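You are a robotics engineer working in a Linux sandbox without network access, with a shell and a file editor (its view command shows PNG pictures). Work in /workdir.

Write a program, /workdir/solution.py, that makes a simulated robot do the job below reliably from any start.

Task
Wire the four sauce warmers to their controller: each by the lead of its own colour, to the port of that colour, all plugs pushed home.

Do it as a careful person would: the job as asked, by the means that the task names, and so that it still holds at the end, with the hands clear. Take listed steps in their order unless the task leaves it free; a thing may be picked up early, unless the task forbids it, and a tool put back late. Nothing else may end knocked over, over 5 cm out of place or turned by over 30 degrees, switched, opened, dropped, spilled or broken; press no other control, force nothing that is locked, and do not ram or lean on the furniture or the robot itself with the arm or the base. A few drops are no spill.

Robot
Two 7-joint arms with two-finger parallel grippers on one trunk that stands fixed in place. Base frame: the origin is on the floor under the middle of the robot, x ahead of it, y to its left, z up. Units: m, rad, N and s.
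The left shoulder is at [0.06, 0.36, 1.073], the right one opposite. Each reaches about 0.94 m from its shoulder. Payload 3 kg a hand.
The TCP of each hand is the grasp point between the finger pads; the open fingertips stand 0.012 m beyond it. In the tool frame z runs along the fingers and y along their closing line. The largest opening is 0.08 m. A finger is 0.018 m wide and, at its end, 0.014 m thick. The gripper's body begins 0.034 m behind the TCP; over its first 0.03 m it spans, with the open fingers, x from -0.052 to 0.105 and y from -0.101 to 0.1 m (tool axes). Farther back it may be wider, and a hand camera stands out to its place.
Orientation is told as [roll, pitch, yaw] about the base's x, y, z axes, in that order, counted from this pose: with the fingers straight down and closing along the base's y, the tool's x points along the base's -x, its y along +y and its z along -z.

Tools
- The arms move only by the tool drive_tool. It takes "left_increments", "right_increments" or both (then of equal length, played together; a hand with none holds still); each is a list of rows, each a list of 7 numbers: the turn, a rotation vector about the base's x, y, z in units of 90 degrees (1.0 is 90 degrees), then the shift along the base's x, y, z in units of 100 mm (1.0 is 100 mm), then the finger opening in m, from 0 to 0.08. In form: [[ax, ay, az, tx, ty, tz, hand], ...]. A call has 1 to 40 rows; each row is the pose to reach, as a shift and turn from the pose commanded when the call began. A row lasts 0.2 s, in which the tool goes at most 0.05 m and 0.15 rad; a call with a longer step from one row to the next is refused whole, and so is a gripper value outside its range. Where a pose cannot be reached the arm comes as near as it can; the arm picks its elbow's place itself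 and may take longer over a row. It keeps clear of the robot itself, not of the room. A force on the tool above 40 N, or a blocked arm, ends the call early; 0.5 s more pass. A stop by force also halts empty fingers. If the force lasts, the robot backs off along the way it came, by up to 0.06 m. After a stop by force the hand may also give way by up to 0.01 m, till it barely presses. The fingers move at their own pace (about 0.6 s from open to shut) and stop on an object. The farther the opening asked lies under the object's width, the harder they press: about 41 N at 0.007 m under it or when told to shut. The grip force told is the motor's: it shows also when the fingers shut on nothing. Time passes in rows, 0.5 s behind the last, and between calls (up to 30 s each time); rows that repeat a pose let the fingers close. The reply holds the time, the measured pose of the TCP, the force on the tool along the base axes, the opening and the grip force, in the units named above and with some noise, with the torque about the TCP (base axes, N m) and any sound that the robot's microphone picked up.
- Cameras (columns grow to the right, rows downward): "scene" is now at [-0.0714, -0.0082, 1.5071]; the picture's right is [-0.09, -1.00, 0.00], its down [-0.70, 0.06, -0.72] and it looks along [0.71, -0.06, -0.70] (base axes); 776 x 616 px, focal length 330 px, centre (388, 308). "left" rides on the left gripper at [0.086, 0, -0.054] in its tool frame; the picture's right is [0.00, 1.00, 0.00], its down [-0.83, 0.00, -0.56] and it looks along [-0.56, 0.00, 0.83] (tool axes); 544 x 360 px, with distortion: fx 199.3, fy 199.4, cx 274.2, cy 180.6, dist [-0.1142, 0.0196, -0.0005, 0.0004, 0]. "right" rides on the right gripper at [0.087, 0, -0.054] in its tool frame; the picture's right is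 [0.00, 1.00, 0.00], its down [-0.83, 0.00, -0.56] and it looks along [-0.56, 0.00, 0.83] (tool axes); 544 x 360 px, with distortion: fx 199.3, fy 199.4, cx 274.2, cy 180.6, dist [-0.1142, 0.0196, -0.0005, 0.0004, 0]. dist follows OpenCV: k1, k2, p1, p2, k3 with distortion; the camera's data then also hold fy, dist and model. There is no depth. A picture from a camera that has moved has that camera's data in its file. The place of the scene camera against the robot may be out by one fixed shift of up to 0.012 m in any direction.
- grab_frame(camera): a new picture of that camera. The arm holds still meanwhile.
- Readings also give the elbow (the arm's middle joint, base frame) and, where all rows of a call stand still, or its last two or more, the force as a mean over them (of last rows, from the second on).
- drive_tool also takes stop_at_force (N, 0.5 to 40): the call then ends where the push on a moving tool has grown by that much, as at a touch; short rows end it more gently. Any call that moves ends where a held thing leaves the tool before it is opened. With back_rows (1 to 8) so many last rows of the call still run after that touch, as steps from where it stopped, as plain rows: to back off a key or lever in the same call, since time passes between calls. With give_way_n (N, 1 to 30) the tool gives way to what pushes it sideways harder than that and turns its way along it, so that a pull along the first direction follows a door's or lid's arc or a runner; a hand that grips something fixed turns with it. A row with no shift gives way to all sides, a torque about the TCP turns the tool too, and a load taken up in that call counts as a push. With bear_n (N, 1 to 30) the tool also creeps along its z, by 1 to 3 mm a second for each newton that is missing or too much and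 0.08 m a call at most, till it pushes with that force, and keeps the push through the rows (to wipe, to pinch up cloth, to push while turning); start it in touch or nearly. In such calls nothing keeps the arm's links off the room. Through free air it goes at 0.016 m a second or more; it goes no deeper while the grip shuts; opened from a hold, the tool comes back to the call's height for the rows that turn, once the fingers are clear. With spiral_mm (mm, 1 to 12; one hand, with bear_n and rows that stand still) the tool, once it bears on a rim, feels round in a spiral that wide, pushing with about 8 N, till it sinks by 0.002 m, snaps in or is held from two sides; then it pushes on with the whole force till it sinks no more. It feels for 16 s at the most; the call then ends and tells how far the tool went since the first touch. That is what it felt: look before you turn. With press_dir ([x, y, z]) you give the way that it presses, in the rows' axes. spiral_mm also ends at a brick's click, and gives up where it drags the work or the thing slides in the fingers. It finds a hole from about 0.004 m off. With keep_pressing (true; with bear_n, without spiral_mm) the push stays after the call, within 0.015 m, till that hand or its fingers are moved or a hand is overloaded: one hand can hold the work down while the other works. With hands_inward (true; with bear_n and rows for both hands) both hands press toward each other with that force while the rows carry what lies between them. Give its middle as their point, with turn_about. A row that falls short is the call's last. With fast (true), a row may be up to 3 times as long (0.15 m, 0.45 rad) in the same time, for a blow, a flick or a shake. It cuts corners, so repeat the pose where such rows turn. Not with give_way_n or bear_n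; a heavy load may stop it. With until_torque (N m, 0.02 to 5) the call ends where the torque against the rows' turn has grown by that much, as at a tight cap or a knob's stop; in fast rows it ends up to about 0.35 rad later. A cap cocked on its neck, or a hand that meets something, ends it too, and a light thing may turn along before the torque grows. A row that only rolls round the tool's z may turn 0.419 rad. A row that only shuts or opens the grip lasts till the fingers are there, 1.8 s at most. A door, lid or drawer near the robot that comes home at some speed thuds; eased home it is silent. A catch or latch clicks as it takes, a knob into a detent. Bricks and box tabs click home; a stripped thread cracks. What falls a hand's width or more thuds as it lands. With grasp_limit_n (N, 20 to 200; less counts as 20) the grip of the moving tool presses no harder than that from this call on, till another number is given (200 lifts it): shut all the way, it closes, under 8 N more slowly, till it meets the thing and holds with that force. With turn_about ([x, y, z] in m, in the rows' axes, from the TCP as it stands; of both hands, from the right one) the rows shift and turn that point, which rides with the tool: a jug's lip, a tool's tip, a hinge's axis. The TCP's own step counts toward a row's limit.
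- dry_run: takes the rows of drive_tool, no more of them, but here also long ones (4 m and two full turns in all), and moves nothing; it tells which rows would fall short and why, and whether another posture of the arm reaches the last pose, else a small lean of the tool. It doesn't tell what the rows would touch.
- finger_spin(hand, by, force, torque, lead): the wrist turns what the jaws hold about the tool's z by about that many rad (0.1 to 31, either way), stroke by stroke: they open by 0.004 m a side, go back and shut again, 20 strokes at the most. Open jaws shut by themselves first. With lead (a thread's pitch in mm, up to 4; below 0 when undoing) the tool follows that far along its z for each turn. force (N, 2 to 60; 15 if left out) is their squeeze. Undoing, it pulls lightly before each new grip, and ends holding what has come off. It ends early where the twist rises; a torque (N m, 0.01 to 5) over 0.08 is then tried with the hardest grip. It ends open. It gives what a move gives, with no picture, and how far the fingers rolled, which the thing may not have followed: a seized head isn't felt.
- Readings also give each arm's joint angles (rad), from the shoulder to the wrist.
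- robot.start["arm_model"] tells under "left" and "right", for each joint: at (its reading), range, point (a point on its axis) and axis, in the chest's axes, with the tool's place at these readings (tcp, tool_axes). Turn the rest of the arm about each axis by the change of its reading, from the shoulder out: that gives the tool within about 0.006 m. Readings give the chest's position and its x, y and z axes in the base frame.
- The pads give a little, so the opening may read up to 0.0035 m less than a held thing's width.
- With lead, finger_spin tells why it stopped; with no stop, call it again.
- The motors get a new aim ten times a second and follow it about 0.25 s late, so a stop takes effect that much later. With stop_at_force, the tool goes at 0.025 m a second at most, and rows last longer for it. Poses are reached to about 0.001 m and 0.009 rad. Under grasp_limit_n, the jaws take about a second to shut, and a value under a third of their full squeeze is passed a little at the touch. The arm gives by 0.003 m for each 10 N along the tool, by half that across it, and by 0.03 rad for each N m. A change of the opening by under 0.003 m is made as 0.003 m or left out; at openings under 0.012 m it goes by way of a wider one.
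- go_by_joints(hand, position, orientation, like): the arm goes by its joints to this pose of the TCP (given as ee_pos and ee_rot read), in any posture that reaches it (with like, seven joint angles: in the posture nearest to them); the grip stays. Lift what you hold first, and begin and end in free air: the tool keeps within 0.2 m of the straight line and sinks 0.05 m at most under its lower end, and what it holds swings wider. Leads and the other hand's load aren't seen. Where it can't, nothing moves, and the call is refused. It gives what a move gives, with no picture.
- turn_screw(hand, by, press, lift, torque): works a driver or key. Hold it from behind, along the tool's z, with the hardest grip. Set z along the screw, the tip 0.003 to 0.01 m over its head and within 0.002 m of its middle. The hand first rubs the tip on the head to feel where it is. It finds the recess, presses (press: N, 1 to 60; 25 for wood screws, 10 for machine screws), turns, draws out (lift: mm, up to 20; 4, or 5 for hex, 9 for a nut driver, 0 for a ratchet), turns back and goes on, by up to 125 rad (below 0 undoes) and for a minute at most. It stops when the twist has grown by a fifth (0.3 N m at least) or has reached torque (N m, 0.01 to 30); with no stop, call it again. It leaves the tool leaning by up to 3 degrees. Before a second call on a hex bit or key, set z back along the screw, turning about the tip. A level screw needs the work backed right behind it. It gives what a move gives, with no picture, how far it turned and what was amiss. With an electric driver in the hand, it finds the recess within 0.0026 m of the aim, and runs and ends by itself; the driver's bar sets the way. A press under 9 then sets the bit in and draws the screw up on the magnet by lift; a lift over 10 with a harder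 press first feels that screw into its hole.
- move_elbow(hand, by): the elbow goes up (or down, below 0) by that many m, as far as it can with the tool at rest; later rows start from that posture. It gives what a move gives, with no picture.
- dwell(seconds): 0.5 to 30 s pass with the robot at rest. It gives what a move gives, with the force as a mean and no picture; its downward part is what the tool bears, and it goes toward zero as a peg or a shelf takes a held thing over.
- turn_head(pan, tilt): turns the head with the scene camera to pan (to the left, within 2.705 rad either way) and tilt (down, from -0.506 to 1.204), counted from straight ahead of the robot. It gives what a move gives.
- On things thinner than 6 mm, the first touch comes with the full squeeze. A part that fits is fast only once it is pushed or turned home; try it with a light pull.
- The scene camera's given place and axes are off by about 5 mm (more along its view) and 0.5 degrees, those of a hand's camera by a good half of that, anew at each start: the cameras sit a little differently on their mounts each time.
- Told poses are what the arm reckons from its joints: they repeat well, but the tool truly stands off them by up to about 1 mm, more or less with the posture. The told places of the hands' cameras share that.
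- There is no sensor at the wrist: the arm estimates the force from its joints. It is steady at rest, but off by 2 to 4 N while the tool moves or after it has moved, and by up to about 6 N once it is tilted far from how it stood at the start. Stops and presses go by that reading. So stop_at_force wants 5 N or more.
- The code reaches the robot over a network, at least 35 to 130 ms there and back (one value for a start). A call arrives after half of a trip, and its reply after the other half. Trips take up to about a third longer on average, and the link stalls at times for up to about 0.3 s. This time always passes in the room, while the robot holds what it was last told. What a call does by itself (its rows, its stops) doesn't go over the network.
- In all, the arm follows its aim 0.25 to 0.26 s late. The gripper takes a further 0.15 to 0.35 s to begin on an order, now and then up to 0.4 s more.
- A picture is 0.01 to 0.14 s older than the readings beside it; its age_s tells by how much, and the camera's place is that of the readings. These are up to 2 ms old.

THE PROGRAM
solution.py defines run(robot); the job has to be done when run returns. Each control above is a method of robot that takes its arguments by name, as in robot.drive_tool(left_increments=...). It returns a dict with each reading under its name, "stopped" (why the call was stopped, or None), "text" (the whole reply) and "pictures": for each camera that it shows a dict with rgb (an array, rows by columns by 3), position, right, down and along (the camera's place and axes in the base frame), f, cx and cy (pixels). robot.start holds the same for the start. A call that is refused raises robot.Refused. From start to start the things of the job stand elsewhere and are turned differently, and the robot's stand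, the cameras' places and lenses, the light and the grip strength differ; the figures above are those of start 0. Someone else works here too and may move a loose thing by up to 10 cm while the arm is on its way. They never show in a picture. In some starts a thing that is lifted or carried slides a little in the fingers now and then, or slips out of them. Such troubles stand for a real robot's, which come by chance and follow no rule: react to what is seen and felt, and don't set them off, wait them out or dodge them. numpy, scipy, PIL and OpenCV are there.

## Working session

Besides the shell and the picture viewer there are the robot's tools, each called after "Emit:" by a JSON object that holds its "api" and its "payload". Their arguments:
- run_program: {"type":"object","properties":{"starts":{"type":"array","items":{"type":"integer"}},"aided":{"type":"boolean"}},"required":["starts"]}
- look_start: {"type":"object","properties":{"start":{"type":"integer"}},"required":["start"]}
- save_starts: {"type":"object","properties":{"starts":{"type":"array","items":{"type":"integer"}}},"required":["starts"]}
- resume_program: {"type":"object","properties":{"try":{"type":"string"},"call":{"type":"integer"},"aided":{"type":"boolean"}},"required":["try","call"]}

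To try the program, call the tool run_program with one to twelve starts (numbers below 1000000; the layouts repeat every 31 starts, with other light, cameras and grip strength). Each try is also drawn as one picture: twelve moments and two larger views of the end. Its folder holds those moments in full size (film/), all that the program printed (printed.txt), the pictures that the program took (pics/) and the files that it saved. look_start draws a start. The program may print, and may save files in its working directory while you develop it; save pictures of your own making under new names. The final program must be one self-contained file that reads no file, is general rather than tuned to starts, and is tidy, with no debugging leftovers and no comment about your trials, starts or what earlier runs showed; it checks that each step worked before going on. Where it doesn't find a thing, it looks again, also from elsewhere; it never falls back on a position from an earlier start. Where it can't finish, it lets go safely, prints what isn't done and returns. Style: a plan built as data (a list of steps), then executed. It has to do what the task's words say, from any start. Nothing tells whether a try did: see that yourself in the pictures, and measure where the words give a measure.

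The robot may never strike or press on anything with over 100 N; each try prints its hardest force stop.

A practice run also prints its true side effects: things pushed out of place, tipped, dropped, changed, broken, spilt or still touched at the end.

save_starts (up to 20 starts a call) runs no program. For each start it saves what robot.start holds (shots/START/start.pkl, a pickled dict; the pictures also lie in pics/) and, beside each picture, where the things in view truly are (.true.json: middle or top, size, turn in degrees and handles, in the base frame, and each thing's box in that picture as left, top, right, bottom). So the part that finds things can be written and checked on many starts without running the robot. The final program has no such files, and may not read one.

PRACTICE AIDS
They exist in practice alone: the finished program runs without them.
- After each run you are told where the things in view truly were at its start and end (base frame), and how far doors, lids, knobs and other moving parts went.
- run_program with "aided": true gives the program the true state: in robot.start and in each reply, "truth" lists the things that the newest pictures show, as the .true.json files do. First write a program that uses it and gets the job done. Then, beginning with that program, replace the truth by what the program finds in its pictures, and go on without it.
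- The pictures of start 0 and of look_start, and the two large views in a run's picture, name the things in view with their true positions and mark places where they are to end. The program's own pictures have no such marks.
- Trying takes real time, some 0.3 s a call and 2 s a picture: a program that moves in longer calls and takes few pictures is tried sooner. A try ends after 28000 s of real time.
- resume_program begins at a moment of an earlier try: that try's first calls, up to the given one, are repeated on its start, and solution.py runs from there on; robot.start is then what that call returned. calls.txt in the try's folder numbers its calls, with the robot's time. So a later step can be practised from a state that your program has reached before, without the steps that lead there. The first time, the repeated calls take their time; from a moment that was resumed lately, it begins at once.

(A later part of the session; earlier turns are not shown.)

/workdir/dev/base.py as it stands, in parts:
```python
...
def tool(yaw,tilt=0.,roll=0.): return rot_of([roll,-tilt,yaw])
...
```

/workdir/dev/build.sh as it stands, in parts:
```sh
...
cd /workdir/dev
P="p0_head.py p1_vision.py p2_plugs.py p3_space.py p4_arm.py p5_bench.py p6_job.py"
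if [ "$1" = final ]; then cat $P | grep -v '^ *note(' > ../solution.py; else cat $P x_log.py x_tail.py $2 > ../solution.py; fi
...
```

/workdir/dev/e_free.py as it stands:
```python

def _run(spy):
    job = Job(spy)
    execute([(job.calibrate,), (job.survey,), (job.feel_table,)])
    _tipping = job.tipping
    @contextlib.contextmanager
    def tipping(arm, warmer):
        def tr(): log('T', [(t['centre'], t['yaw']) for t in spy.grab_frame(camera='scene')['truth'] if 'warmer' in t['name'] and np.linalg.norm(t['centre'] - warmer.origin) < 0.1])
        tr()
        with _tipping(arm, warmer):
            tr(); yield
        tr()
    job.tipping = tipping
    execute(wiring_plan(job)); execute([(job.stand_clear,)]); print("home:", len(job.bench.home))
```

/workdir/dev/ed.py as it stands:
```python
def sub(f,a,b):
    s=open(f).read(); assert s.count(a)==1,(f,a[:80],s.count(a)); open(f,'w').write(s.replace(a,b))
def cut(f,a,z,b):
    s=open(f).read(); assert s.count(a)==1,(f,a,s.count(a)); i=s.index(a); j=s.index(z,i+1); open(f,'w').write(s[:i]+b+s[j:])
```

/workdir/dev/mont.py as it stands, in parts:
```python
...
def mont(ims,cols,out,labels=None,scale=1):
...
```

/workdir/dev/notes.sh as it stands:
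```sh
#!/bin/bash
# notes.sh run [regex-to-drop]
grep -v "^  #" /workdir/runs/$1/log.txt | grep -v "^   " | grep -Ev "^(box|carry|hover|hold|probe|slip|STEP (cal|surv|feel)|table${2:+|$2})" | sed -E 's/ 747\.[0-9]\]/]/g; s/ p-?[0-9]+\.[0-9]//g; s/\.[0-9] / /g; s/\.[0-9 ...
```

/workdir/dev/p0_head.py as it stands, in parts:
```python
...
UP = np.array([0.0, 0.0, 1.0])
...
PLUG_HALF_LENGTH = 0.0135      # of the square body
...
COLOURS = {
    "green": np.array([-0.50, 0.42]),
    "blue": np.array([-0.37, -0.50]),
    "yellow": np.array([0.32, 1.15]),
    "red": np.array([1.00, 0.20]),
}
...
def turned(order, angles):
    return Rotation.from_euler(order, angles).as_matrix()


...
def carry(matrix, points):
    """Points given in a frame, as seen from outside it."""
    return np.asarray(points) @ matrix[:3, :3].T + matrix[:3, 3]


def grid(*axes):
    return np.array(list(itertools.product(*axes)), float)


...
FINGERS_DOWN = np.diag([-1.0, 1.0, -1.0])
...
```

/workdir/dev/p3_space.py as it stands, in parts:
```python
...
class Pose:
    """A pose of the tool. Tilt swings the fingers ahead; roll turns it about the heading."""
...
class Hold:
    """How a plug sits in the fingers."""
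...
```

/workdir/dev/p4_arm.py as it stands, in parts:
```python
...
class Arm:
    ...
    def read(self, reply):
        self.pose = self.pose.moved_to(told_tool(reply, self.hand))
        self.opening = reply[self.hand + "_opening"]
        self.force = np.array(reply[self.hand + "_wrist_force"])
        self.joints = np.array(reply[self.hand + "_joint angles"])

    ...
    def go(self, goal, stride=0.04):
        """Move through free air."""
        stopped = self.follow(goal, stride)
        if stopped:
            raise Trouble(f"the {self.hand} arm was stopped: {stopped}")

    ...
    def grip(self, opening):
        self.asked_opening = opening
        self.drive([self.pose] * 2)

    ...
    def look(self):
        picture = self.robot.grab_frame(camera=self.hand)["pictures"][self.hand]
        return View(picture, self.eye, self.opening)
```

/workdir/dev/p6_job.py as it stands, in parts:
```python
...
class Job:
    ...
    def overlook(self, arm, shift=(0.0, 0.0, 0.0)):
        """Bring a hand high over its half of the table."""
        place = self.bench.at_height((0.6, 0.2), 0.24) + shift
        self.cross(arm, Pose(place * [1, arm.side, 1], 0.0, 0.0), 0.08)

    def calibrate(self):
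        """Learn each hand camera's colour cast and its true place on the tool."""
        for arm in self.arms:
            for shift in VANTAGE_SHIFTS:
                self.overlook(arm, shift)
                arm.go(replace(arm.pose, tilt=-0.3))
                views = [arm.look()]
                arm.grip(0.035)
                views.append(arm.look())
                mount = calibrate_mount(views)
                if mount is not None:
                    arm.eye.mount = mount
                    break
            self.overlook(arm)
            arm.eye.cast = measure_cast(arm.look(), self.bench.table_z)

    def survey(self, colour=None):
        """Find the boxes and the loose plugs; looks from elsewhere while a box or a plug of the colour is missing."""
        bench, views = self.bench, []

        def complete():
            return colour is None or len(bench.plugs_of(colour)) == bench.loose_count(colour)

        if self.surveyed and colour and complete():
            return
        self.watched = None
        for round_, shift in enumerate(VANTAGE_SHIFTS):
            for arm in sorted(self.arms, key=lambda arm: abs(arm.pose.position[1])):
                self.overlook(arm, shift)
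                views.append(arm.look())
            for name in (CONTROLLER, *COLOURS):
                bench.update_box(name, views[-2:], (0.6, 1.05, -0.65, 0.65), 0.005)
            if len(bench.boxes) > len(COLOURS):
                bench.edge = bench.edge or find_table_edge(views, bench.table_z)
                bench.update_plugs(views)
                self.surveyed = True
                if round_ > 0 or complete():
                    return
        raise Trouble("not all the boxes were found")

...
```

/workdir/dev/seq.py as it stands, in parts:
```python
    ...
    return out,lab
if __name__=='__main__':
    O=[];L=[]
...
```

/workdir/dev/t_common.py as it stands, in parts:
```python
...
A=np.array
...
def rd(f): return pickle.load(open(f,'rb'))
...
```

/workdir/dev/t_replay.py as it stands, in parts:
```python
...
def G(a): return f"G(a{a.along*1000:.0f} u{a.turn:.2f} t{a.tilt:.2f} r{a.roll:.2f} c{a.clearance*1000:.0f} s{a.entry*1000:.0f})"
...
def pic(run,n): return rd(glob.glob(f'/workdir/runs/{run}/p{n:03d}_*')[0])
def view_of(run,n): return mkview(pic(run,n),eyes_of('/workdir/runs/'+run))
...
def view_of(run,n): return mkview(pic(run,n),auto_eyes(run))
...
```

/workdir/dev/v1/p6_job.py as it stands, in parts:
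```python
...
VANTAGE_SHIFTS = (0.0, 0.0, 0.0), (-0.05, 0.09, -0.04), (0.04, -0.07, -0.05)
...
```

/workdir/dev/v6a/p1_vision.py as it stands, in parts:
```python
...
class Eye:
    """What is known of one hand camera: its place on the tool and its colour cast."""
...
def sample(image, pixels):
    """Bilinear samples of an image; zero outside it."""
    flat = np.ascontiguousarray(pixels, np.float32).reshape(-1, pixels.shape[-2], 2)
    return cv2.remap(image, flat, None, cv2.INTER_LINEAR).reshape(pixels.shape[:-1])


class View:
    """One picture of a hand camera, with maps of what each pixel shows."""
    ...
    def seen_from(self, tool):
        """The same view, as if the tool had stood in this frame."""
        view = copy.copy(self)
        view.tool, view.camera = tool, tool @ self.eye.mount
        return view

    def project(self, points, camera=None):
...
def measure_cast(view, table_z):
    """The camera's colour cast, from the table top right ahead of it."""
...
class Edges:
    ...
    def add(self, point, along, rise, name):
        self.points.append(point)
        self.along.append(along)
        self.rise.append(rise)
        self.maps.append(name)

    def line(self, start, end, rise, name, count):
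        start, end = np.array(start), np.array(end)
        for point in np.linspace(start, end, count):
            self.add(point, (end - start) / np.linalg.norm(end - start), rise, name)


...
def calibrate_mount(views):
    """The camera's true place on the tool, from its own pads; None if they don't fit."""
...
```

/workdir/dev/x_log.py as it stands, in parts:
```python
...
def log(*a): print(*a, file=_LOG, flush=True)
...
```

```bash
cd /workdir/dev; cat > /tmp/e.py <<'EOF'
from ed import *
cut('p6_job.py', '''    def calibrate(self):''', '''    def survey(self''', '''    def calibrate(self):
        """Learn each hand camera's colour cast, and its true place on the tool from two fits that agree.

        The fingertips have to show against the bare table, not against the dark boxes.
        """
        for arm in self.arms:
            aims = []
            for shift in VANTAGE_SHIFTS:
                self.overlook(arm, np.add(shift, (-0.11, 0.0, 0.0)))
                arm.go(replace(arm.pose, tilt=-0.3))
                views = [arm.look()]
                arm.grip(0.035)
                mount = calibrate_mount([*views, arm.look()])
                if mount is not None:
                    arm.eye.mount = mount
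                    aims.append(carry(mount, 0.15 * UP))
                    if any(np.linalg.norm(aim - aims[-1]) < 0.0005 for aim in aims[:-1]):
                        break
            self.overlook(arm)
            arm.eye.cast = measure_cast(arm.look(), self.bench.table_z)

''')
sub('t_replay.py', "[:14]]", "[:20]]")
EOF
PYTHONPATH=. python3 /tmp/e.py; ./build.sh dev e_free.py
```

```text
2243 solution.py
```

Emit:
{"api": "run_program", "payload": {"starts": [17,28,1,7], "aided": true}}

```text
start 17: the program ran to its end; ended at 1365 s after 590 calls; force stops 1, the hardest at 40 N; side effects: none; picture: runs/045_start17/film.png
truly, at the start (base frame, m): red lead middle [0.571, -0.223, 0.743]; red plug middle [0.537, -0.076, 0.746], turned 141.0 degrees; red plug middle [0.581, -0.073, 0.746], turned -178.0 degrees; yellow lead middle [0.673, 0.256, 0.742]; yellow plug middle [0.655, 0.106, 0.746], turned -177.0 degrees; yellow plug middle [0.699, 0.107, 0.746], turned -33.0 degrees; green lead middle [0.638, -0.28, 0.743]; green plug middle [0.667, -0.133, 0.746], turned -122.0 degrees; green plug middle [0.71, -0.145, 0.746], turned -36.0 degrees; blue lead middle [0.758, 0.083, 0.742]; blue plug middle [0.667, -0.037, 0.746], turned -64.0 degrees; blue plug middle [0.706, -0.058, 0.746], turned -87.0 degrees; curry warmer middle [0.792, 0.133, 0.809], turned -84.0 degrees; pesto warmer middle [0.822, -0.244, 0.808], turned -94.0 degrees; gravy warmer middle [0.812, 0.284, 0.808], turned -80.0 degrees; cream warmer middle [0.851, -0.409, 0.808], turned -111.0 degrees
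truly, at the end (base frame, m): red lead middle [0.647, 0.116, 0.763]; red plug middle [0.736, 0.272, 0.773], turned -151.0 degrees; red plug middle [0.756, -0.026, 0.774], turned 83.0 degrees; yellow lead middle [0.597, 0.058, 0.749]; yellow plug middle [0.761, 0.017, 0.774], turned -100.0 degrees; yellow plug middle [0.715, 0.127, 0.774], turned -156.0 degrees; green lead middle [0.599, -0.17, 0.75]; green plug middle [0.746, -0.114, 0.774], turned -4.0 degrees; green plug middle [0.743, -0.238, 0.773], turned -40.0 degrees; blue lead middle [0.662, -0.219, 0.76]; blue plug middle [0.751, -0.07, 0.774], turned 112.0 degrees; blue plug middle [0.777, -0.38, 0.774], turned -64.0 degrees; gravy warmer middle [0.815, 0.286, 0.808], turned -80.0 degrees; cream warmer middle [0.851, -0.409, 0.808], turned -111.0 degrees
home: 8

start 28: the program ran to its end; ended at 1400 s after 640 calls; force stops 0; side effects: none; picture: runs/045_start28/film.png
truly, at the start (base frame, m): red lead middle [0.738, -0.188, 0.773]; red plug middle [0.67, -0.068, 0.746], turned -44.0 degrees; red plug middle [0.711, -0.051, 0.746], turned 123.0 degrees; yellow lead middle [0.562, 0.254, 0.74]; yellow plug middle [0.605, 0.109, 0.746], turned -69.0 degrees; yellow plug middle [0.644, 0.127, 0.746], turned -153.0 degrees; green lead middle [0.652, -0.324, 0.742]; green plug middle [0.668, -0.174, 0.746], turned 134.0 degrees; green plug middle [0.711, -0.185, 0.746], turned 79.0 degrees; blue lead middle [0.764, 0.248, 0.742]; blue plug middle [0.699, 0.112, 0.746], turned 36.0 degrees; blue plug middle [0.741, 0.099, 0.746], turned 80.0 degrees; pesto warmer middle [0.825, -0.241, 0.808], turned -97.0 degrees
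truly, at the end (base frame, m): red lead middle [0.682, 0.118, 0.761]; red plug middle [0.768, 0.287, 0.774], turned -78.0 degrees; red plug middle [0.763, -0.029, 0.774], turned 95.0 degrees; yellow lead middle [0.649, 0.087, 0.75]; yellow plug middle [0.759, 0.015, 0.774], turned -166.0 degrees; yellow plug middle [0.821, 0.129, 0.773], turned -164.0 degrees; green lead middle [0.617, -0.143, 0.751]; green plug middle [0.77, -0.117, 0.774], turned 11.0 degrees; green plug middle [0.747, -0.231, 0.773], turned -34.0 degrees; blue lead middle [0.654, -0.228, 0.755]; blue plug middle [0.792, -0.384, 0.773], turned 163.0 degrees; blue plug middle [0.767, -0.073, 0.774], turned -108.0 degrees
home: 8

start 1: the program ran to its end; ended at 1629 s after 748 calls; force stops 1, the hardest at 40 N; side effects: none; picture: runs/045_start1/film.png
truly, at the start (base frame, m): red lead middle [0.583, -0.134, 0.742]; red plug middle [0.557, 0.015, 0.746], turned -73.0 degrees; red plug middle [0.601, 0.016, 0.746], turned 6.0 degrees; yellow lead middle [0.555, 0.298, 0.743]; yellow plug middle [0.541, 0.145, 0.746], turned 118.0 degrees; yellow plug middle [0.584, 0.152, 0.746], turned -115.0 degrees; green lead middle [0.786, -0.21, 0.742]; green plug middle [0.679, -0.104, 0.746], turned -42.0 degrees; green plug middle [0.714, -0.078, 0.746], turned -141.0 degrees; blue lead middle [0.62, 0.242, 0.743]; blue plug middle [0.634, 0.095, 0.746], turned -3.0 degrees; blue plug middle [0.677, 0.1, 0.746], turned 25.0 degrees; gravy warmer middle [0.782, 0.329, 0.808], turned -85.0 degrees; curry warmer middle [0.81, 0.19, 0.808], turned -90.0 degrees; warmer controller middle [0.827, 0.004, 0.771], turned -85.0 degrees; pesto warmer middle [0.899, -0.186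, 0.808], turned -101.0 degrees
truly, at the end (base frame, m): red lead middle [0.661, 0.156, 0.753]; red plug middle [0.703, 0.321, 0.773], turned -165.0 degrees; red plug middle [0.788, 0.024, 0.774], turned -56.0 degrees; yellow lead middle [0.616, 0.112, 0.751]; yellow plug middle [0.785, 0.067, 0.774], turned -101.0 degrees; yellow plug middle [0.731, 0.19, 0.774], turned 174.0 degrees; green lead middle [0.684, -0.152, 0.752]; green plug middle [0.817, -0.141, 0.774], turned 59.0 degrees; green plug middle [0.796, -0.065, 0.774], turned -82.0 degrees; blue lead middle [0.691, -0.168, 0.763]; blue plug middle [0.83, -0.328, 0.774], turned -119.0 degrees; blue plug middle [0.792, -0.021, 0.774], turned -85.0 degrees; gravy warmer middle [0.782, 0.328, 0.808], turned -84.0 degrees
home: 8

start 7: the program ran to its end; ended at 1520 s after 674 calls; force stops 0; side effects: none; picture: runs/045_start7/film.png
truly, at the start (base frame, m): red lead middle [0.617, -0.242, 0.743]; red plug middle [0.558, -0.101, 0.746], turned 27.0 degrees; red plug middle [0.595, -0.096, 0.746], turned 54.0 degrees; yellow lead middle [0.504, 0.264, 0.739]; yellow plug middle [0.547, 0.119, 0.746], turned -134.0 degrees; yellow plug middle [0.587, 0.138, 0.746], turned -155.0 degrees; green lead middle [0.65, -0.158, 0.743]; green plug middle [0.624, -0.012, 0.746], turned 175.0 degrees; green plug middle [0.667, -0.006, 0.746], turned 88.0 degrees; blue lead middle [0.688, 0.35, 0.742]; blue plug middle [0.678, 0.2, 0.746], turned 113.0 degrees; blue plug middle [0.722, 0.203, 0.746], turned 78.0 degrees; pesto warmer middle [0.791, -0.138, 0.808], turned -91.0 degrees; gravy warmer middle [0.773, 0.39, 0.808], turned -85.0 degrees; curry warmer middle [0.827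, 0.232, 0.808], turned -89.0 degrees; cream warmer middle [0.816, -0.275, 0.808], turned -96.0 degrees
truly, at the end (base frame, m): red lead middle [0.59, 0.218, 0.752]; red plug middle [0.694, 0.385, 0.774], turned 94.0 degrees; red plug middle [0.697, 0.075, 0.774], turned -92.0 degrees; yellow lead middle [0.582, 0.201, 0.75]; yellow plug middle [0.7, 0.119, 0.774], turned -137.0 degrees; yellow plug middle [0.748, 0.23, 0.773], turned -170.0 degrees; green lead middle [0.566, -0.09, 0.753]; green plug middle [0.712, -0.139, 0.774], turned 43.0 degrees; green plug middle [0.691, -0.013, 0.774], turned -33.0 degrees; blue lead middle [0.59, -0.122, 0.753]; blue plug middle [0.737, -0.268, 0.774], turned -170.0 degrees; blue plug middle [0.694, 0.031, 0.774], turned -177.0 degrees; gravy warmer middle [0.773, 0.39, 0.808], turned -86.0 degrees; cream warmer middle [0.816, -0.275, 0.808], turned -96.0 degrees
home: 8
```

```bash
cd /workdir/dev; rm -rf v6a; mkdir -p v6; cp p*.py v6/
cat > sum.sh <<'EOF'
#!/bin/bash
# sum.sh NNN : troubles, stops, and odd events of each start
for d in /workdir/runs/$1_start*; do echo "== $(basename $d) takes $(grep -c '^take' $d/log.txt) puts $(grep -c '^put' $d/log.txt) tows $(grep -c '^tow' $d/log.txt) rakes $(grep -c '^rake' $d/log.txt) seats: $(grep '^seat' $d/log.txt | tail -8 | awk '{printf "%.1f%s ", $5*1000, ($6=="True"?"":"?")}')"
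grep -E "^(TROUBLE|hanging|tipped|Trace|haul stop)|passed its limit" $d/log.txt | sed -E 's/ F \[.*passed its limit.*/ LIMIT/' | cut -c1-130; done
EOF
chmod +x sum.sh; ./sum.sh 045; grep -h "^T " ../runs/045_start{17,28,7}/log.txt
```

```text
== 045_start1 takes 18 puts 8 tows 0 rakes 0 seats: 0.9 0.8 1.1 1.2 2.7 1.5 2.4 2.1 
  #117 [292.0 2s] r2 [0.7139, -0.0786, 0.7602] [-0.236, 0.0, 2.192] LIMIT
== 045_start17 takes 13 puts 5 tows 0 rakes 0 seats: 1.0 1.4 0.9 0.9 2.7 1.6 1.1 2.3 
tipped P[821. 137. 883.] y6 t0.05 r0.00 [-9.3  3.7  3.6] 0.0195 @125 p27
  #517 [1208.2 7s] l14 [0.7253, 0.2695, 0.7782] [0.073, -0.295, 0.169] LIMIT
== 045_start28 takes 16 puts 8 tows 0 rakes 0 seats: 1.5 1.0 1.1 0.7 1.8 2.4 1.1 0.9 
tipped P[871. 310. 882.] y-22 t0.17 r-0.09 [-10.3   4.7   2.7] 0.0194 @125 p25
== 045_start7 takes 19 puts 9 tows 1 rakes 1 seats: 0.9 1.0 1.0 0.5 1.8 2.9 1.6 1.7 
tipped P[800. 392. 882.] y4 t0.05 r0.00 [-11.    1.3   2.2] 0.0197 @128 p27
TROUBLE there is no room behind the blue plug @274 p55
TROUBLE the red plug isn't where it seemed to be @597 p115
T [([0.792, 0.133, 0.809], -84.0)]
T [([0.803, 0.136, 0.816], -85.0)]
T []
T [([0.844, 0.303, 0.808], -77.0)]
T [([0.852, 0.305, 0.815], -78.0)]
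T []
T [([0.773, 0.39, 0.808], -85.0)]
T [([0.782, 0.39, 0.815], -86.0)]
T [([0.773, 0.39, 0.808], -86.0)]
```

```bash
cd /workdir; for r in 045_start1 045_start17; do n=$(grep -n "passed its limit" runs/$r/log.txt | head -1 | cut -d: -f1); sed -n "$((n-22)),$((n+8))p" runs/$r/log.txt | cut -c1-170; echo; done; dev/notes.sh 045_start1 'seat|straighten' | sed -n 1,60p
```

```text
set aside right red[ 578.9 -595.9  746.7] y256 p-0.0 red[ 676.3 -632.   746.8] y261 p-0.2 @106 p22
STEP free_lead green @106 p22
pinned None -0.5100 @106 p22
STEP free_lead blue @106 p22
pinned None -0.5100 @106 p22
STEP wire green @106 p22
  #107 [274.0 2s] l7 [0.4702, 0.4202, 1.0103] [-0.009, 0.0, 0.0] F [-0.7, -1.5, 1.8] op 0.08   
  #108 [275.8 1s] r6 [0.745, -0.0793, 0.9115] [0.002, -0.002, 0.001] F [0.7, 1.0, 0.2] op 0.0796   
  #109 pic 23 right
box controller [766.7  -2.8 774.8] y4.9 -> [768.9  -0.3 773.7] y5.1 @109 p23
box green [ 832.8 -174.8  774.6] y-12.2 -> [ 835.6 -173.5  774.3] y-10.8 @109 p23
fetch the green warmer green[715.1 -77.1 746.8] y127 p0.1 green[ 680.  -103.8  746.8] y127 p0.1 | way @109 p23
  #110 dry [] 0.6s
take green[715.1 -77.1 746.8] y127 p0.1 1.0491 right G(a0 u0.00 t0.00 r-0.23 c1 e0) @110 p23
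  #111 [281.3 2s] r18 [0.7125, -0.0777, 0.9099] [-0.23, 0.005, 2.22] F [-0.5, 1.0, 0.5] op 0.0222   
  #112 [285.8 2s] r20 [0.7133, -0.0784, 0.8299] [-0.234, -0.004, 2.206] F [-0.7, 0.8, 1.9] op 0.0222 {'stop_at_force': 8.0}  
  #113 [287.9 1s] r8 [0.713, -0.0792, 0.7988] [-0.222, 0.0, 2.215] F [-1.0, -0.5, 0.6] op 0.0222 {'stop_at_force': 8.0}  
  #114 pic 24 right
hover green[715.5 -76.8 747.8] y126 p3.2 0.8889 @114 p24
      err [1.5 1.2 1.8]
  #115 [289.0 2s] r2 [0.7128, -0.0777, 0.7842] [-0.234, 0.0, 2.192] F [0.3, 1.0, 0.7] op 0.0222   
  #116 [290.9 1s] r7 [0.7135, -0.0797, 0.7581] [-0.232, 0.0, 2.192] F [-0.4, -0.6, 0.9] op 0.0222 {'stop_at_force': 8.0}  
  #117 [292.0 2s] r2 [0.7139, -0.0786, 0.7602] [-0.236, 0.0, 2.192] F [0.2, 1.1, 1.4] op 0.0118  stopped in row 1 (right hand): the force on the tool passed its limit at 
hold [  0.5   0.  -13.6] 0.0118 @117 p24
put green[623.  -75.3 746.8] y86 p0.0 0.0000 0.0000 @117 p24
carry 0.0980 0.0000 @117 p24
  #118 [297.5 8s] r4 [0.7149, -0.0807, 0.8364] [-0.236, 0.0, 2.189] F [2.0, -3.9, -4.0] op 0.0118 {'stop_at_force': 10.0}  ['stops so far: 1, the hardest at 40 N']
  #119 [301.7 9s] r6 [0.6216, -0.0735, 0.8395] [0.0, -0.002, 1.506] F [0.6, 1.4, 1.3] op 0.0118 {'stop_at_force': 10.0}  ['stops so far: 1, the hardest at 40 N']
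  #120 [306.2 7s] r20 [0.6228, -0.0756, 0.7611] [0.0, -0.001, 1.499] F [-0.1, 1.0, 1.6] op 0.0118 {'stop_at_force': 6.0}  ['stops so far: 1, the hardest at 40 N']
  #121 [307.4 1s] r2 [0.6228, -0.0755, 0.7611] [0.0, -0.001, 1.499] F [-0.1, 0.9, 1.7] op 0.0217   ['stops so far: 1, the hardest at 40 N']
  #122 [308.7 1s] r4 [0.6235, -0.0758, 0.791] [-0.002, -0.001, 1.499] F [0.4, 2.1, -0.3] op 0.0217   ['stops so far: 1, the hardest at 40 N']

  #506 [1189.6 2s] l1 [0.7203, 0.2684, 0.7833] [0.002, -0.3, 0.178] F [-0.7, -1.0, 0.5] op 0.0121   
probe 0.0000 [ 0.   0.5 -0.1] @506 p92
   twists [-21.   7.] 
  #507 [1190.5 2s] l2 [0.7222, 0.2683, 0.7834] [0.002, -0.3, 0.178] F [-1.2, -1.0, 1.0] op 0.0121   
   push -1.1 [-0.5  0.1  0.5]  0.1 
  #508 [1191.5 1s] l2 [0.7222, 0.2682, 0.7834] [0.002, -0.299, 0.178] F [-8.5, -2.1, 2.3] op 0.0121   
   push -1.1 [-7.9  0.3  1.8]  0.1 
  #509 [1194.9 11s] l14 [0.7223, 0.2678, 0.7835] [-0.003, -0.3, 0.182] F [-6.4, -2.1, -0.7] op 0.0121   
   push -1.1 [-5.8 -0.1 -1.2]  0.2 
  #510 [1198.3 11s] l14 [0.7224, 0.2677, 0.7832] [0.002, -0.295, 0.182] F [-9.2, -1.5, 0.6] op 0.0121   
   push -1.0 [-8.5  1.   0.1]  -0.1 
  #511 [1199.2 2s] l2 [0.722, 0.2687, 0.7844] [0.002, -0.3, 0.183] F [0.2, -0.6, -0.1] op 0.0121   
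  #512 [1200.0 2s] l1 [0.7191, 0.2677, 0.784] [-0.007, -0.299, 0.176] F [2.3, 0.1, 0.3] op 0.0121   
  #513 [1201.0 3s] l2 [0.7203, 0.2678, 0.7801] [0.002, -0.3, 0.183] F [1.6, 0.1, 1.2] op 0.0121   
probe -0.0030 [-0.1 -0.1 -0.3] @513 p92
   twists [-21.   7.] 
  #514 [1202.0 2s] l2 [0.7219, 0.2676, 0.7802] [0.002, -0.3, 0.183] F [0.8, 0.2, 0.7] op 0.0121   
   push -1.5 [-0.8  0.2 -0.5]  0.1 
  #515 [1203.0 2s] l2 [0.7234, 0.2684, 0.7792] [0.002, -0.298, 0.183] F [-2.4, -0.7, -0.2] op 0.0121   
   push 0.1 [-4.1 -0.1 -1.4]  -0.9 
  #516 [1206.3 12s] l14 [0.7251, 0.269, 0.7783] [0.005, -0.297, 0.184] F [-4.1, -0.7, -5.4] op 0.0121   
   push 1.9 [-5.8  0.2 -6.6]  -1.8 
  #517 [1208.2 7s] l14 [0.7253, 0.2695, 0.7782] [0.073, -0.295, 0.169] F [0.5, 2.7, -2.4] op 0.0121  stopped in row 7 (left hand): the force on the tool passed its limit 
   push 2.2 [-0.6  2.8 -3.6]  -1.9 
  #518 [1209.8 3s] l2 [0.7254, 0.2694, 0.7782] [0.072, -0.293, 0.173] F [0.3, -0.4, 1.0] op 0.0221   ['stops so far: 1, the hardest at 40 N']
  #519 [1211.2 1s] l4 [0.7247, 0.2683, 0.808] [0.072, -0.291, 0.171] F [1.0, 0.1, 0.0] op 0.0221   ['stops so far: 1, the hardest at 40 N']
  #520 [1212.8 1s] l5 [0.7245, 0.2678, 0.9103] [0.07, -0.291, 0.173] F [0.2, 0.0, -0.5] op 0.0221   ['stops so far: 1, the hardest at 40 N']
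  #521 [1214.2 1s] l2 [0.7063, 0.2657, 0.9102] [0.002, -0.103, 0.178] F [0.8, 0.5, 0.5] op 0.08   ['stops so far: 1, the hardest at 40 N']
  #522 [1217.2 2s] l12 [0.7064, 0.2655, 0.8645] [0.002, -0.103, 0.178] F [1.1, 0.5, 2.0] op 0.08 {'stop_at_force': 8.0}  ['stops so far: 1, the hardest at 40 N']
  #523 pic 93 left
box red [749.  273.1 773.3] y10.3 -> [748.7 273.7 773.4] y9.9 @523 p93

STEP set_aside yellow @33 p12
set aside left yellow[581 151 746] y271 yellow[538 144 746] y273 @38 p14
take yellow[539 144 746] y272 0.6191 left G(a0 u0.00 t0.30 r0.00 c1 e0) @42 p15
hoisted P[566. 345. 1440.] y-89 t0.30 r0.00 [-0 -0 -0] @53 p16
put yellow[675. 627 746] y86 0.0000 0.0000 @60 p16
set aside left yellow[589 624 746] y95 yellow[676 626 746] y104 @71 p18
STEP set_aside red @71 p18
set aside right red[598 13 746] y91 red[554 11 746] y91 @71 p18
take red[555 14 746] y91 0.5278 right G(a0 u0.00 t0.30 r0.00 c1 e0) @77 p19
hoisted P[561. -204. 1440.] y91 t0.30 r0.00 [1. 0 0. ] @88 p20
put red[675. -632 746] y-86 0.0000 0.0000 @95 p20
set aside right red[578 -595 746] y256 red[676 -632. 746] y261 @106 p22
STEP free_lead green @106 p22
pinned None -0.5100 @106 p22
STEP free_lead blue @106 p22
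pinned None -0.5100 @106 p22
STEP wire green @106 p22
fetch the green warmer green[715 -77 746] y127 green[680. -103 746] y127 | way @109 p23
take green[715 -77 746] y127 1.0491 right G(a0 u0.00 t0.00 r-0.23 c1 e0) @110 p23
put green[623. -75 746] y86 0.0000 0.0000 @117 p24
fetch the green warmer green[662 -78 746] y71 green[626. -73 746] y90 | way @130 p27
take green[662 -78 746] y71 0.9277 right G(a0 u0.00 t0.30 r0.00 c1 e0) @131 p27
fetch the green port green[634 -31 746] y106 | way @169 p34
take green[634 -31 746] y106 0.3658 left G(a0 u0.00 t0.30 r0.00 c1 e0) @171 p34
fetch the green port green[769 -52 746] y31 | way @214 p41
take green[769 -52 746] y31 0.7504 right G(a-10 u0.00 t0.30 r-0.23 c1 e0) @215 p41
STEP wire blue @245 p45
fetch the blue port blue[618 249 746] y291 blue[593 238. 746] y273 | way blue[593 238. 746] y273 @253 p48
take blue[593 238. 746] y273 1.9697 left G(a10 u-0.45 t0.30 r0.00 c1 e0) @254 p48
put blue[597. -21 746] y-86 0.0000 0.0000 @261 p49
fetch the blue port blue[723 78 746] y333 blue[597 -18 746] y276 | way blue[597 -18 746] y276 @275 p52
take blue[597 -19 746] y276 0.0000 left G(a0 u0.00 t0.30 r0.00 c1 e0) @280 p53
put blue[623. -54 746] y-86 0.0000 0.0000 @287 p54
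fetch the blue port blue[735 71 746] y349 blue[626 -58 746] y286 | way blue[626 -58 746] y286 @301 p57
take blue[627 -59 746] y286 0.0000 left G(a0 u0.00 t0.30 r0.00 c1 e0) @306 p58
put blue[636. -69 746] y-57 0.0000 0.0000 @313 p59
fetch the blue port blue[735 72. 746] y349 blue[635 -69. 746] y302 | way @327 p62
take blue[735 72. 746] y349 0.5200 left G(a-5 u0.00 t0.30 r0.23 c1 e0) @328 p62
fetch the blue warmer blue[651 -125 746] y291 | way @366 p69
take blue[651 -125 746] y291 0.0000 right G(a0 u0.00 t0.30 r0.00 c1 e0) @367 p69
STEP wire yellow @399 p73
fetch the yellow port yellow[676 627 746] y98 yellow[589 627 746] y96 | way @407 p76
take yellow[676 627 746] y98 0.0384 left G(a0 u0.00 t0.30 r0.00 c1 e0) @408 p76
fetch the yellow port yellow[756 59 746] y334 yellow[603 473 746] y88 | way yellow[603 473 746] y88 @480 p83
take yellow[602 473 746] y88 0.4166 left G(a0 u0.00 t0.30 r0.00 c1 e0) @483 p84
put yellow[688. 195 746] y0 0.0289 0.0000 @490 p85
fetch the yellow port yellow[751 62. 746] y341 yellow[685 195 746] y-3 | way @504 p88
take yellow[751 62. 746] y341 0.7624 left G(a0 u0.00 t0.30 r0.23 c1 e0) @505 p88
fetch the yellow warmer yellow[688 195 746] y354 | way @542 p95
take yellow[688 195 746] y354 0.0691 left G(a0 u0.00 t0.30 r0.00 c1 e0) @543 p95
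STEP wire red @573 p99
fetch the red port red[580. -599 746] y257 red[678 -634 746] y260 | way @581 p102
take red[580. -599 746] y257 0.5161 right G(a0 u0.00 t0.30 r0.00 c1 e0) @582 p102
fetch the red warmer red[739 -432 746] y286 | way @658 p110
take red[739 -432 746] y286 2.2056 right G(a0 u0.00 t0.30 r0.23 c1 e0) @659 p110
put red[571. -268 746] y-57 0.0480 0.0000 @666 p111
fetch the red warmer red[562 -280 746] y239 | way @679 p114
take red[562 -280 746] y239 0.9385 left G(a0 u0.00 t0.30 r0.12 c1 e0) @681 p114
STEP inspect the green port @712 p118
STEP connect the green port @717 p119
```

```bash
cd /workdir; f=runs/045_start1/log.txt; show(){ a=$(grep -n "@$1 p" $f | head -1 | cut -d: -f1); b=$(grep -n "@$2 p" $f | head -1 | cut -d: -f1); sed -n "${a},${b}p" $f | grep -v "^  #" | cut -c1-150; }; show 171 214; echo; show 408 480; cat dev/p2_plugs.py | sed -n 95,177p
```

```text
take green[634.7 -31.6 746.8] y106 p0.1 0.3658 left G(a0 u0.00 t0.30 r0.00 c1 e0) @171 p34
hover green[634.  -32.6 748.3] y104 p-8.6 0.8630 @175 p35
      err [ 1.  -1.6  0.3]
hold [ 3.3 -0.  -8.2] 0.0122 @178 p35
carry 0.0980 0.0000 @178 p35
box controller [770.2  -0.4 774.1] y4.8 -> [768.2  -0.7 772.9] y5.2 @181 p36
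box green [ 831.2 -147.5  773.5] y-23.3 -> [ 829.2 -146.4  773.4] y-20.9 @181 p36
slip 0.0028 0.0122 @183 p37
probe 0.0000 [ 0.5  0.7 -0.2] @185 p37
   twists [-14.  14.] 
   push -1.9 [-4.2  0.4 -0.1]  0.1 
   push -0.9 [-4.1  0.3 -1.9]  -0.8 
   push 1.0 [-5.  -0.2  0.1]  -0.1 
   push 2.4 [-1.2  0.4 -1.4]  0.0 
   push 3.7 [-4.6 -1.3 -0.5]  -0.1 
   push 5.5 [-5.1 -1.  -1.1]  0.0 
   push 7.2 [-5.1 -0.  -0.2]  0.4 
   push 9.1 [-5.4 -1.1 -0.6]  0.1 
   push 10.9 [-1.9  0.7 -1.8]  0.4 
   push 12.8 [-4.9 -0.7 -1.4]  0.0 
   push 14.2 [-5.7 -1.   0.2]  -0.3 
   push 16.0 [-6.6  0.7  0.1]  -0.5 
   push 17.0 [-5.8 -0.9 -1.8]  -0.6 
box controller [768.2  -0.7 772.9] y5.2 -> [778.8  -5.5 773.2] y10.6 @205 p38
seat the green port None False @205 p38
straighten [ 1.9  0.6 -2.1  2.6  0.6  1.  -0.6] [-0.  -0.3 -0.1  2.6 -0.1  0.9 -0.1] @211 p40
box controller [778.8  -5.5 773.2] y10.6 -> [781.8  -6.8 774.1] y12.2 @214 p41

take yellow[676.8 627.8 746.8] y98 p-0.1 0.0384 left G(a0 u0.00 t0.30 r0.00 c1 e0) @408 p76
hover yellow[677.8 627.9 745.9] y97 p-1.3 0.6761 @412 p77
      err [ 0.8 -0.1 -4.1]
hold [ 2.5 -0.  -8.2] 0.0125 @415 p77
carry 0.1150 0.0200 @415 p77
carry 0.0980 0.0200 @418 p77
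box controller [778.5  -9.5 776.2] y11.7 -> [781.4  -7.9 773.3] y12.4 @421 p78
slip 0.0058 0.0125 @423 p79
probe 0.0000 [0.2 0.6 0.1] @425 p79
   twists [-14.  14.] 
   push -1.6 [ 0.2 -1.6 -0.9]  0.0 
   push -0.2 [-3.3 -0.9 -1.2]  -0.2 
   push -0.1 [-6.8  0.2  0.1]  -0.3 
   push -0.2 [-4.7 -1.6 -2.2]  -0.1 
   push -0.0 [-7.6  1.4 -0.6]  -0.9 
probe -0.0030 [ 0.2 -0.1 -0.8] @433 p79
   twists [-14.  14.] 
   push -0.7 [-0.2 -0.7 -0.3]  -0.4 
   push -0.1 [-3.5  0.   0.3]  -0.2 
   push -0.1 [-5.4 -0.3  0.5]  -0.2 
   push 0.1 [-6.8 -0.8  0.3]  -0.5 
   push 0.2 [-5.3 -1.3  0.2]  -0.6 
probe 0.0030 [-0.6 -0.6 -0.1] @441 p79
   twists [-14.  14.] 
   push -1.1 [-0.8 -0.1 -0.3]  0.6 
   push 0.2 [-2.8 -0.7 -0.4]  0.3 
   push 0.2 [-6.7  1.   1.2]  0.3 
   push 0.9 [-7.   3.7  3.7]  0.4 
   push 1.5 [-6.  -0.6  0.4]  -0.1 
   push 1.9 [-5.6  0.9 -0.1]  -0.2 
   push 2.6 [-6.4  1.2  1.6]  0.7 
   push 3.9 [-6.4  0.6  0.7]  0.4 
   push 5.1 [-7.8 -0.4  1. ]  0.2 
   push 5.7 [-6.3  1.3  2.2]  0.1 
   push 6.7 [-8.1  0.3  1.3]  -0.4 
   push 6.9 [-8.9  2.1  0. ]  -0.3 
   push 8.2 [-8.3  0.7  0.8]  -0.3 
   push 8.8 [-8.9  0.1  0.7]  -0.3 
   push 9.5 [-8.7  1.6  0. ]  -0.5 
   push 10.1 [-8.1 -0.2  0.3]  -0.2 
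   push 11.3 [-9.2  1.6  0.7]  -0.3 
   push 11.5 [-9.2  1.7  1.1]  -0.4 
   push 12.6 [-9.3  1.2  1.9]  -0.4 
   push 12.9 [-8.1  1.   0.8]  -0.3 
   push 14.4 [-8.9  1.8 -0.3]  -0.7 
   push 15.0 [-9.8  3.1  0.9]  -0.5 
   push 15.8 [-8.2  2.5 -0.2]  -0.1 
   push 16.2 [-8.6  2.   0.6]  -0.2 
box controller [781.4  -7.9 773.3] y12.4 -> [789.5   0.3 773.3] y7.0 @472 p80
seat the yellow port None False @472 p80
fetch the yellow port yellow[756.3  59.3 746.8] y334 p-0.0 yellow[603.1 473.4 746.8] y88 p-0.0 | way yellow[603.1 473.4 746.8] y88 p-0.0 @480 p83
def find_hanging(views, colour, middle, reach, step):
    """The middle of a plug in the air, within reach of a point each way; None unless two views show one."""
    ways = [np.arange(-way, way, step) for way in reach]
    points = (middle + grid(*ways)).reshape(-1, len(ways[2]), 3)
    shown = []
    for view in views:
        blur = 0.005 * view.picture["f"] / np.linalg.norm((view.camera[:3, 3] - middle)[::2])
        shown.append(sample(cv2.GaussianBlur(view.maps[colour] * view.clear, (0, 0), blur), view.project(points)).ravel())
    second = np.sort(shown, axis=0)[-2]
    best = np.argmax(second + np.mean(shown, axis=0))
    note('   hang', second[best], np.array(shown)[:, best] * 100)
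    return points.reshape(-1, 3)[best] if second[best] > 0.35 else None


def measure_slip(view, hold):
    """How much higher than thought a plug sits in the fingers; None if it isn't seen there.

    The camera looks at the plug's rear, which is wide down to its lower edge and thin below.
    """
    view = view.seen_from(Pose(np.zeros(3), 0.0, hold.tilt).place)
    step = 0.00025
    heights = np.arange(0.016, -0.02, -step)
    rear = grid([-PLUG_HALF_LENGTH], np.arange(-0.009, 0.0091, 0.0005), heights) + hold.offset
    width = 0.0005 * view.look_up(hold.colour, rear)[0].reshape(-1, len(heights)).sum(0)
    body = ramp(width, 0.0075, 0.0115)
    score, row = max((body[row - 24:row].mean() - 0.5 * body[row:row + 12].mean(), row)
                     for row in range(24, len(heights) - 12))
    edge = heights[row - 8] - step * body[row - 8:row + 8].sum()
    return edge + PLUG_HALF_WIDTH - PLUG_ROUNDING if score > 0.7 else None


def measure_seat(views, box, colour):
    """How far the plug of a colour stands out of its socket on a box; None if there is none."""
    views = [view.seen_from(np.linalg.inv(box.place) @ view.tool) for view in views]
    y = box.offsets()[box.colours.index(colour)]
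    fits = [fit_plug(views, Plug(colour, np.array([-PLUG_HALF_LENGTH - gap, y, 0.0]), 0.0),
                     [0.003, 0.0007, 0.0003, 0.04, 0.04], (3, 2)) for gap in (0.0, 0.004, 0.008)]
    plug, agreeing = max(fits, key=lambda fit: fit[1])
    return -plug.origin[0] - PLUG_HALF_LENGTH if agreeing > 0.5 else None


def seen_leads(views, colours, points):
    """How plainly the nearest view shows a lead of these colours at each point, 0 to 1."""
    shown = np.zeros(points.shape[:-1])
    middle = points.reshape(-1, 3).mean(0)
    for view in sorted(views, key=lambda view: -np.linalg.norm(view.camera[:3, 3] - middle)):
        pixels = view.project(points)
        value = np.max([sample(view.maps[colour + " lead"], pixels) for colour in colours], axis=0)
        shown = np.where(sample(view.clear, pixels) > 0.99, value, shown)
    return shown


def trace_lead(views, plug, length, table_z):
    """Follow a lead from a plug's tail. Returns spots on it, each heading back to the plug."""
    ahead = np.arange(0.002, 0.03, 0.002)
    point = plug.origin - PLUG_TAIL * heading(plug.yaw)
    yaw, spots, lost = plug.yaw, [], 0
    while len(spots) * TRACE_STEP < length and lost < 7:
        point[2] = max(table_z + LEAD_RADIUS, point[2] - 0.35 * TRACE_STEP)
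        turns, bends = grid(np.linspace(-0.4, 0.4, 9), np.linspace(-36, 36, 9)).T
        yaws = yaw + turns[:, None] + bends[:, None] * ahead
        arcs = point - 0.002 * np.cumsum(np.stack([np.cos(yaws), np.sin(yaws), 0 * yaws], -1), axis=1)
        shown = seen_leads(views, [plug.colour], arcs)
        best = np.argmax(shown.mean(1) - 0.25 * np.abs(turns) - 0.002 * np.abs(bends))
        point, yaw = arcs[best, 1], yaws[best, 1]
        lost = 0 if shown[best, 1] > 0.3 else lost + 1
        spots.append(Plug(plug.colour, point.copy(), yaw))
    return spots[:len(spots) - lost]


def find_table_edge(views, table_z):
    """Two points on the near edge of the table, which is lighter than the floor."""
    def contrast(ends):
        line = np.linspace([ends[0], -0.35, table_z], [ends[1], 0.35, table_z], 60)
        steps = []
        for view in views:
            (top, on), (floor, off) = (view.look_up("light", line + [x, 0, 0]) for x in (0.004, -0.004))
            steps.extend(np.clip(top - floor, -0.3, 0.3)[on & off])
        return np.sum(steps)

    guesses = grid(np.arange(0.42, 0.62, 0.004), np.arange(-0.04, 0.041, 0.005)) @ [[1, 1], [-1, 1]]
    right, left = max(guesses, key=contrast)
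    return np.array([right, -0.35, table_z]), np.array([left, 0.35, table_z])
```

```bash
cd /workdir/dev; cat > t_held2.py <<'EOF'
from t_replay import *
O=[];L=[]
for a in sys.argv[1:]:
    run,ns=a.split(':')
    for n in ns.split(','):
        d=pic(run,int(n)); im=d['pictures'][d['cam']]['rgb'][165:305,224:324]
        O.append((255*(cv2.resize(im,None,fx=2.6,fy=2.6,interpolation=cv2.INTER_CUBIC)/255.)**.75).astype(np.uint8)); L.append(run[9:]+' '+n)
mont(O,6,'/workdir/dev/a.png',L)
EOF
grep -E "^slip" ../runs/045_start1/log.txt | tr '\n' ';'; grep -E "^slip" ../runs/045_start17/log.txt | tr '\n' ';'; python3 t_held2.py 045_start1:36,37,78,79,29,30,43,44,90,91 045_start17:91,92
```

```text
slip -0.0005 0.0122 @143 p30;slip 0.0028 0.0122 @183 p37;slip -0.0004 0.0118 @228 p44;slip 0.0017 0.0118 @341 p65;slip -0.0006 0.0120 @379 p72;slip 0.0058 0.0125 @423 p79;slip 0.0009 0.0119 @518 p91;slip -0.0004 0.0122 @555 p98;slip -0.0029 0.0120 @595 p105;slip -0.0003 0.0120 @695 p117;slip 0.0034 0.0122 @161 p35;slip 0.0007 0.0122 @200 p42;slip 0.0003 0.0121 @264 p53;slip 0.0018 0.0122 @303 p60;slip 0.0041 0.0123 @344 p67;slip -0.0004 0.0122 @400 p74;slip -0.0009 0.0121 @441 p81;slip -0.0024 0.0121 @504 p92;
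```

View /workdir/dev/a.png

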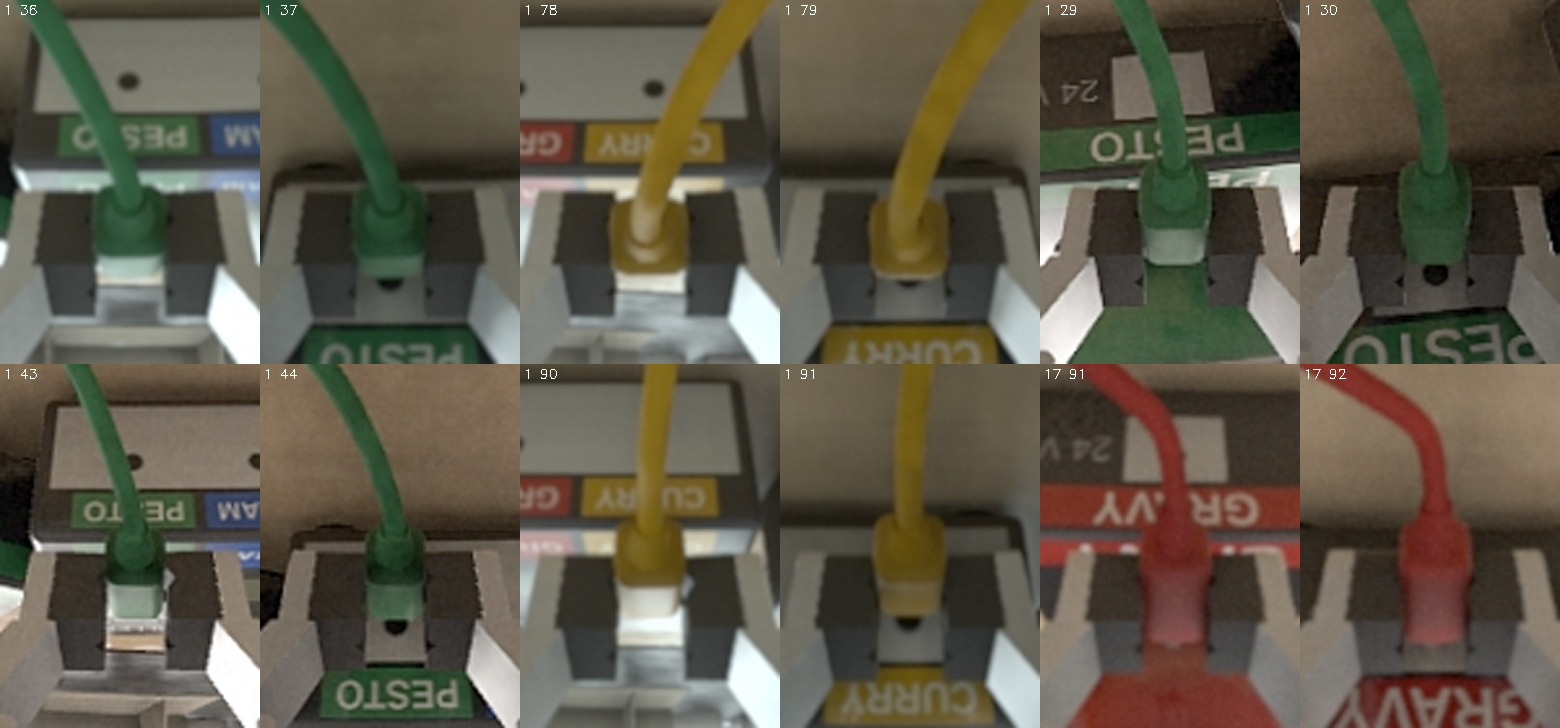

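```bash
cd /workdir/dev; cat > t_held3.py <<'EOF'
from t_replay import *
import re,os
num=lambda s:[float(x) for x in re.findall(r'-?\d+\.?\d*',s)]
out=[]
for f in sorted(glob.glob('/workdir/runs/0[2-9]*_start*/log.txt')):
    run=f.split('/')[-2]; L=open(f).read().split('\n')
    if int(run[:3])<22 or not L[0].startswith('STEP calibrate'): continue
    cur=None
    for l in L:
        if l.startswith('take') and 'G(' in l: tilt=float(re.search(r' t(\d\.\d+)',l).group(1)); col=re.match(r'take (\w+)',l).group(1)
        elif l.startswith('hold'): off=A(num(l.split(']')[0]))/1000
        elif l.startswith('slip'):
            n=int(l.split(' p')[-1]); d=pic(run,n); h=d['cam']
            if int(run[:3])<44 and (run.split('start')[1],h) in (('1','left'),('7','right')): cur=None; continue
            try: v=view_of(run,n)
            except Exception as e: cur=None; continue
            P=[A(t['centre']) for t in d.get('truth',[]) if t['name']==col+' plug']; tcp=v.tool[:3,3]
            yaw,roll,pit=Rotation.from_matrix(v.tool[:3,:3]@FINGERS_DOWN).as_euler('ZXY')
            tr=turned('ZX',[yaw,roll]).T@(min(P,key=lambda p:np.linalg.norm(p-tcp))-tcp) if P else A([np.nan]*3)
            e=v.eye
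            cur=dict(run=run,n=n,colour=col,tilt=tilt,offset=off,truth=tr,roll=roll,slip=l.split()[1],probes=[],pic=v.picture,eye=(e.told_mount,e.mount,e.cast),opening=v.opening,seat='?'); out.append(cur)
        elif cur and l.startswith('probe'): cur['probes'].append([num(l)[0]*1000,[]])
        elif cur and l.startswith('   push') and cur['probes']: cur['probes'][-1][1].append(num(l)+['snap' in l])
        elif cur and l.startswith('seat'): cur['seat']=l.split()[4:6]; cur=None
pickle.dump(out,open('held3.pkl','wb')); print(len(out),sum(np.isfinite(o['truth'][0]) for o in out))
print('first probe ok',sum(len(o['probes'])==1 and o['seat'][1:]==['True'] for o in out),'multi',sum(len(o['probes'])>1 for o in out),'not seated',sum(o['seat'][0]=='None' for o in out))
EOF
time python3 t_held3.py
```

```text
175 175
first probe ok 163 multi 6 not seated 2
real	0m18.656s
user	0m14.615s
sys	0m3.147s
```

```bash
cd /workdir/dev; cat > t_held4.py <<'EOF'
from t_replay import *
D=rd('held3.pkl')
def vw(o):
    e=Eye.__new__(Eye); e.told_mount,e.mount,e.cast=o['eye']; return View(o['pic'],e,o['opening']),Hold(o['colour'],o['offset'],o['tilt'])
def front_edge(view,hold,dbg=None):
    view = view.seen_from(Pose(np.zeros(3), 0.0, hold.tilt).place)
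    step=0.00025
    heights=np.arange(-0.008,0.018,step)
    pts=grid([PLUG_HALF_LENGTH],np.linspace(-0.004,0.004,9),heights)+hold.offset
    way=COLOURS[hold.colour]/np.linalg.norm(COLOURS[hold.colour])
    px=view.project(pts)
    rgb=np.stack([sample(np.ascontiguousarray(view.picture['rgb'][...,k]).astype(np.float32),px) for k in range(3)],-1).reshape(9,-1,3).mean(0)
    logs=np.log(rgb+5); tint=(logs[:,:2]-logs[:,1:]-view.eye.cast)@way
    return heights,tint
if __name__=='__main__':
    import matplotlib; matplotlib.use('Agg'); import matplotlib.pyplot as plt
    fig,ax=plt.subplots(4,1,figsize=(12,11))
    for o in D:
        h,t=front_edge(*vw(o)); ax[list(COLOURS).index(o['colour'])].plot(h*1000,t,lw=.6)
    plt.tight_layout(); plt.savefig('a.png',dpi=80)
EOF
python3 t_held4.py
```

```text
Traceback (most recent call last):
  File "/workdir/dev/t_held4.py", line 16, in <module>
    import matplotlib; matplotlib.use('Agg'); import matplotlib.pyplot as plt
    ^^^^^^^^^^^^^^^^^
ModuleNotFoundError: No module named 'matplotlib'
```

```bash
cd /workdir/dev; python3 - <<'EOF'
s=open('t_held4.py').read().split("if __name__")[0]
s+='''if __name__=='__main__':
    im=np.full((1000,1100,3),255,np.uint8); rng=np.random.default_rng(0)
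    for o in D:
        h,t=front_edge(*vw(o)); k=list(COLOURS).index(o['colour'])
        cv2.polylines(im,[np.int32(np.c_[(h+.008)*40000+30,250*k+200-t*130])],False,[int(c) for c in rng.integers(0,200,3)],1,cv2.LINE_AA)
    for k in range(4): cv2.line(im,(0,250*k+200),(1100,250*k+200),(0,0,0))
    cv2.line(im,(610,0),(610,1000),(0,0,0))
    cv2.imwrite('a.png',im)
'''
open('t_held4.py','w').write(s)
EOF
python3 t_held4.py
```

```text
(no output)
```

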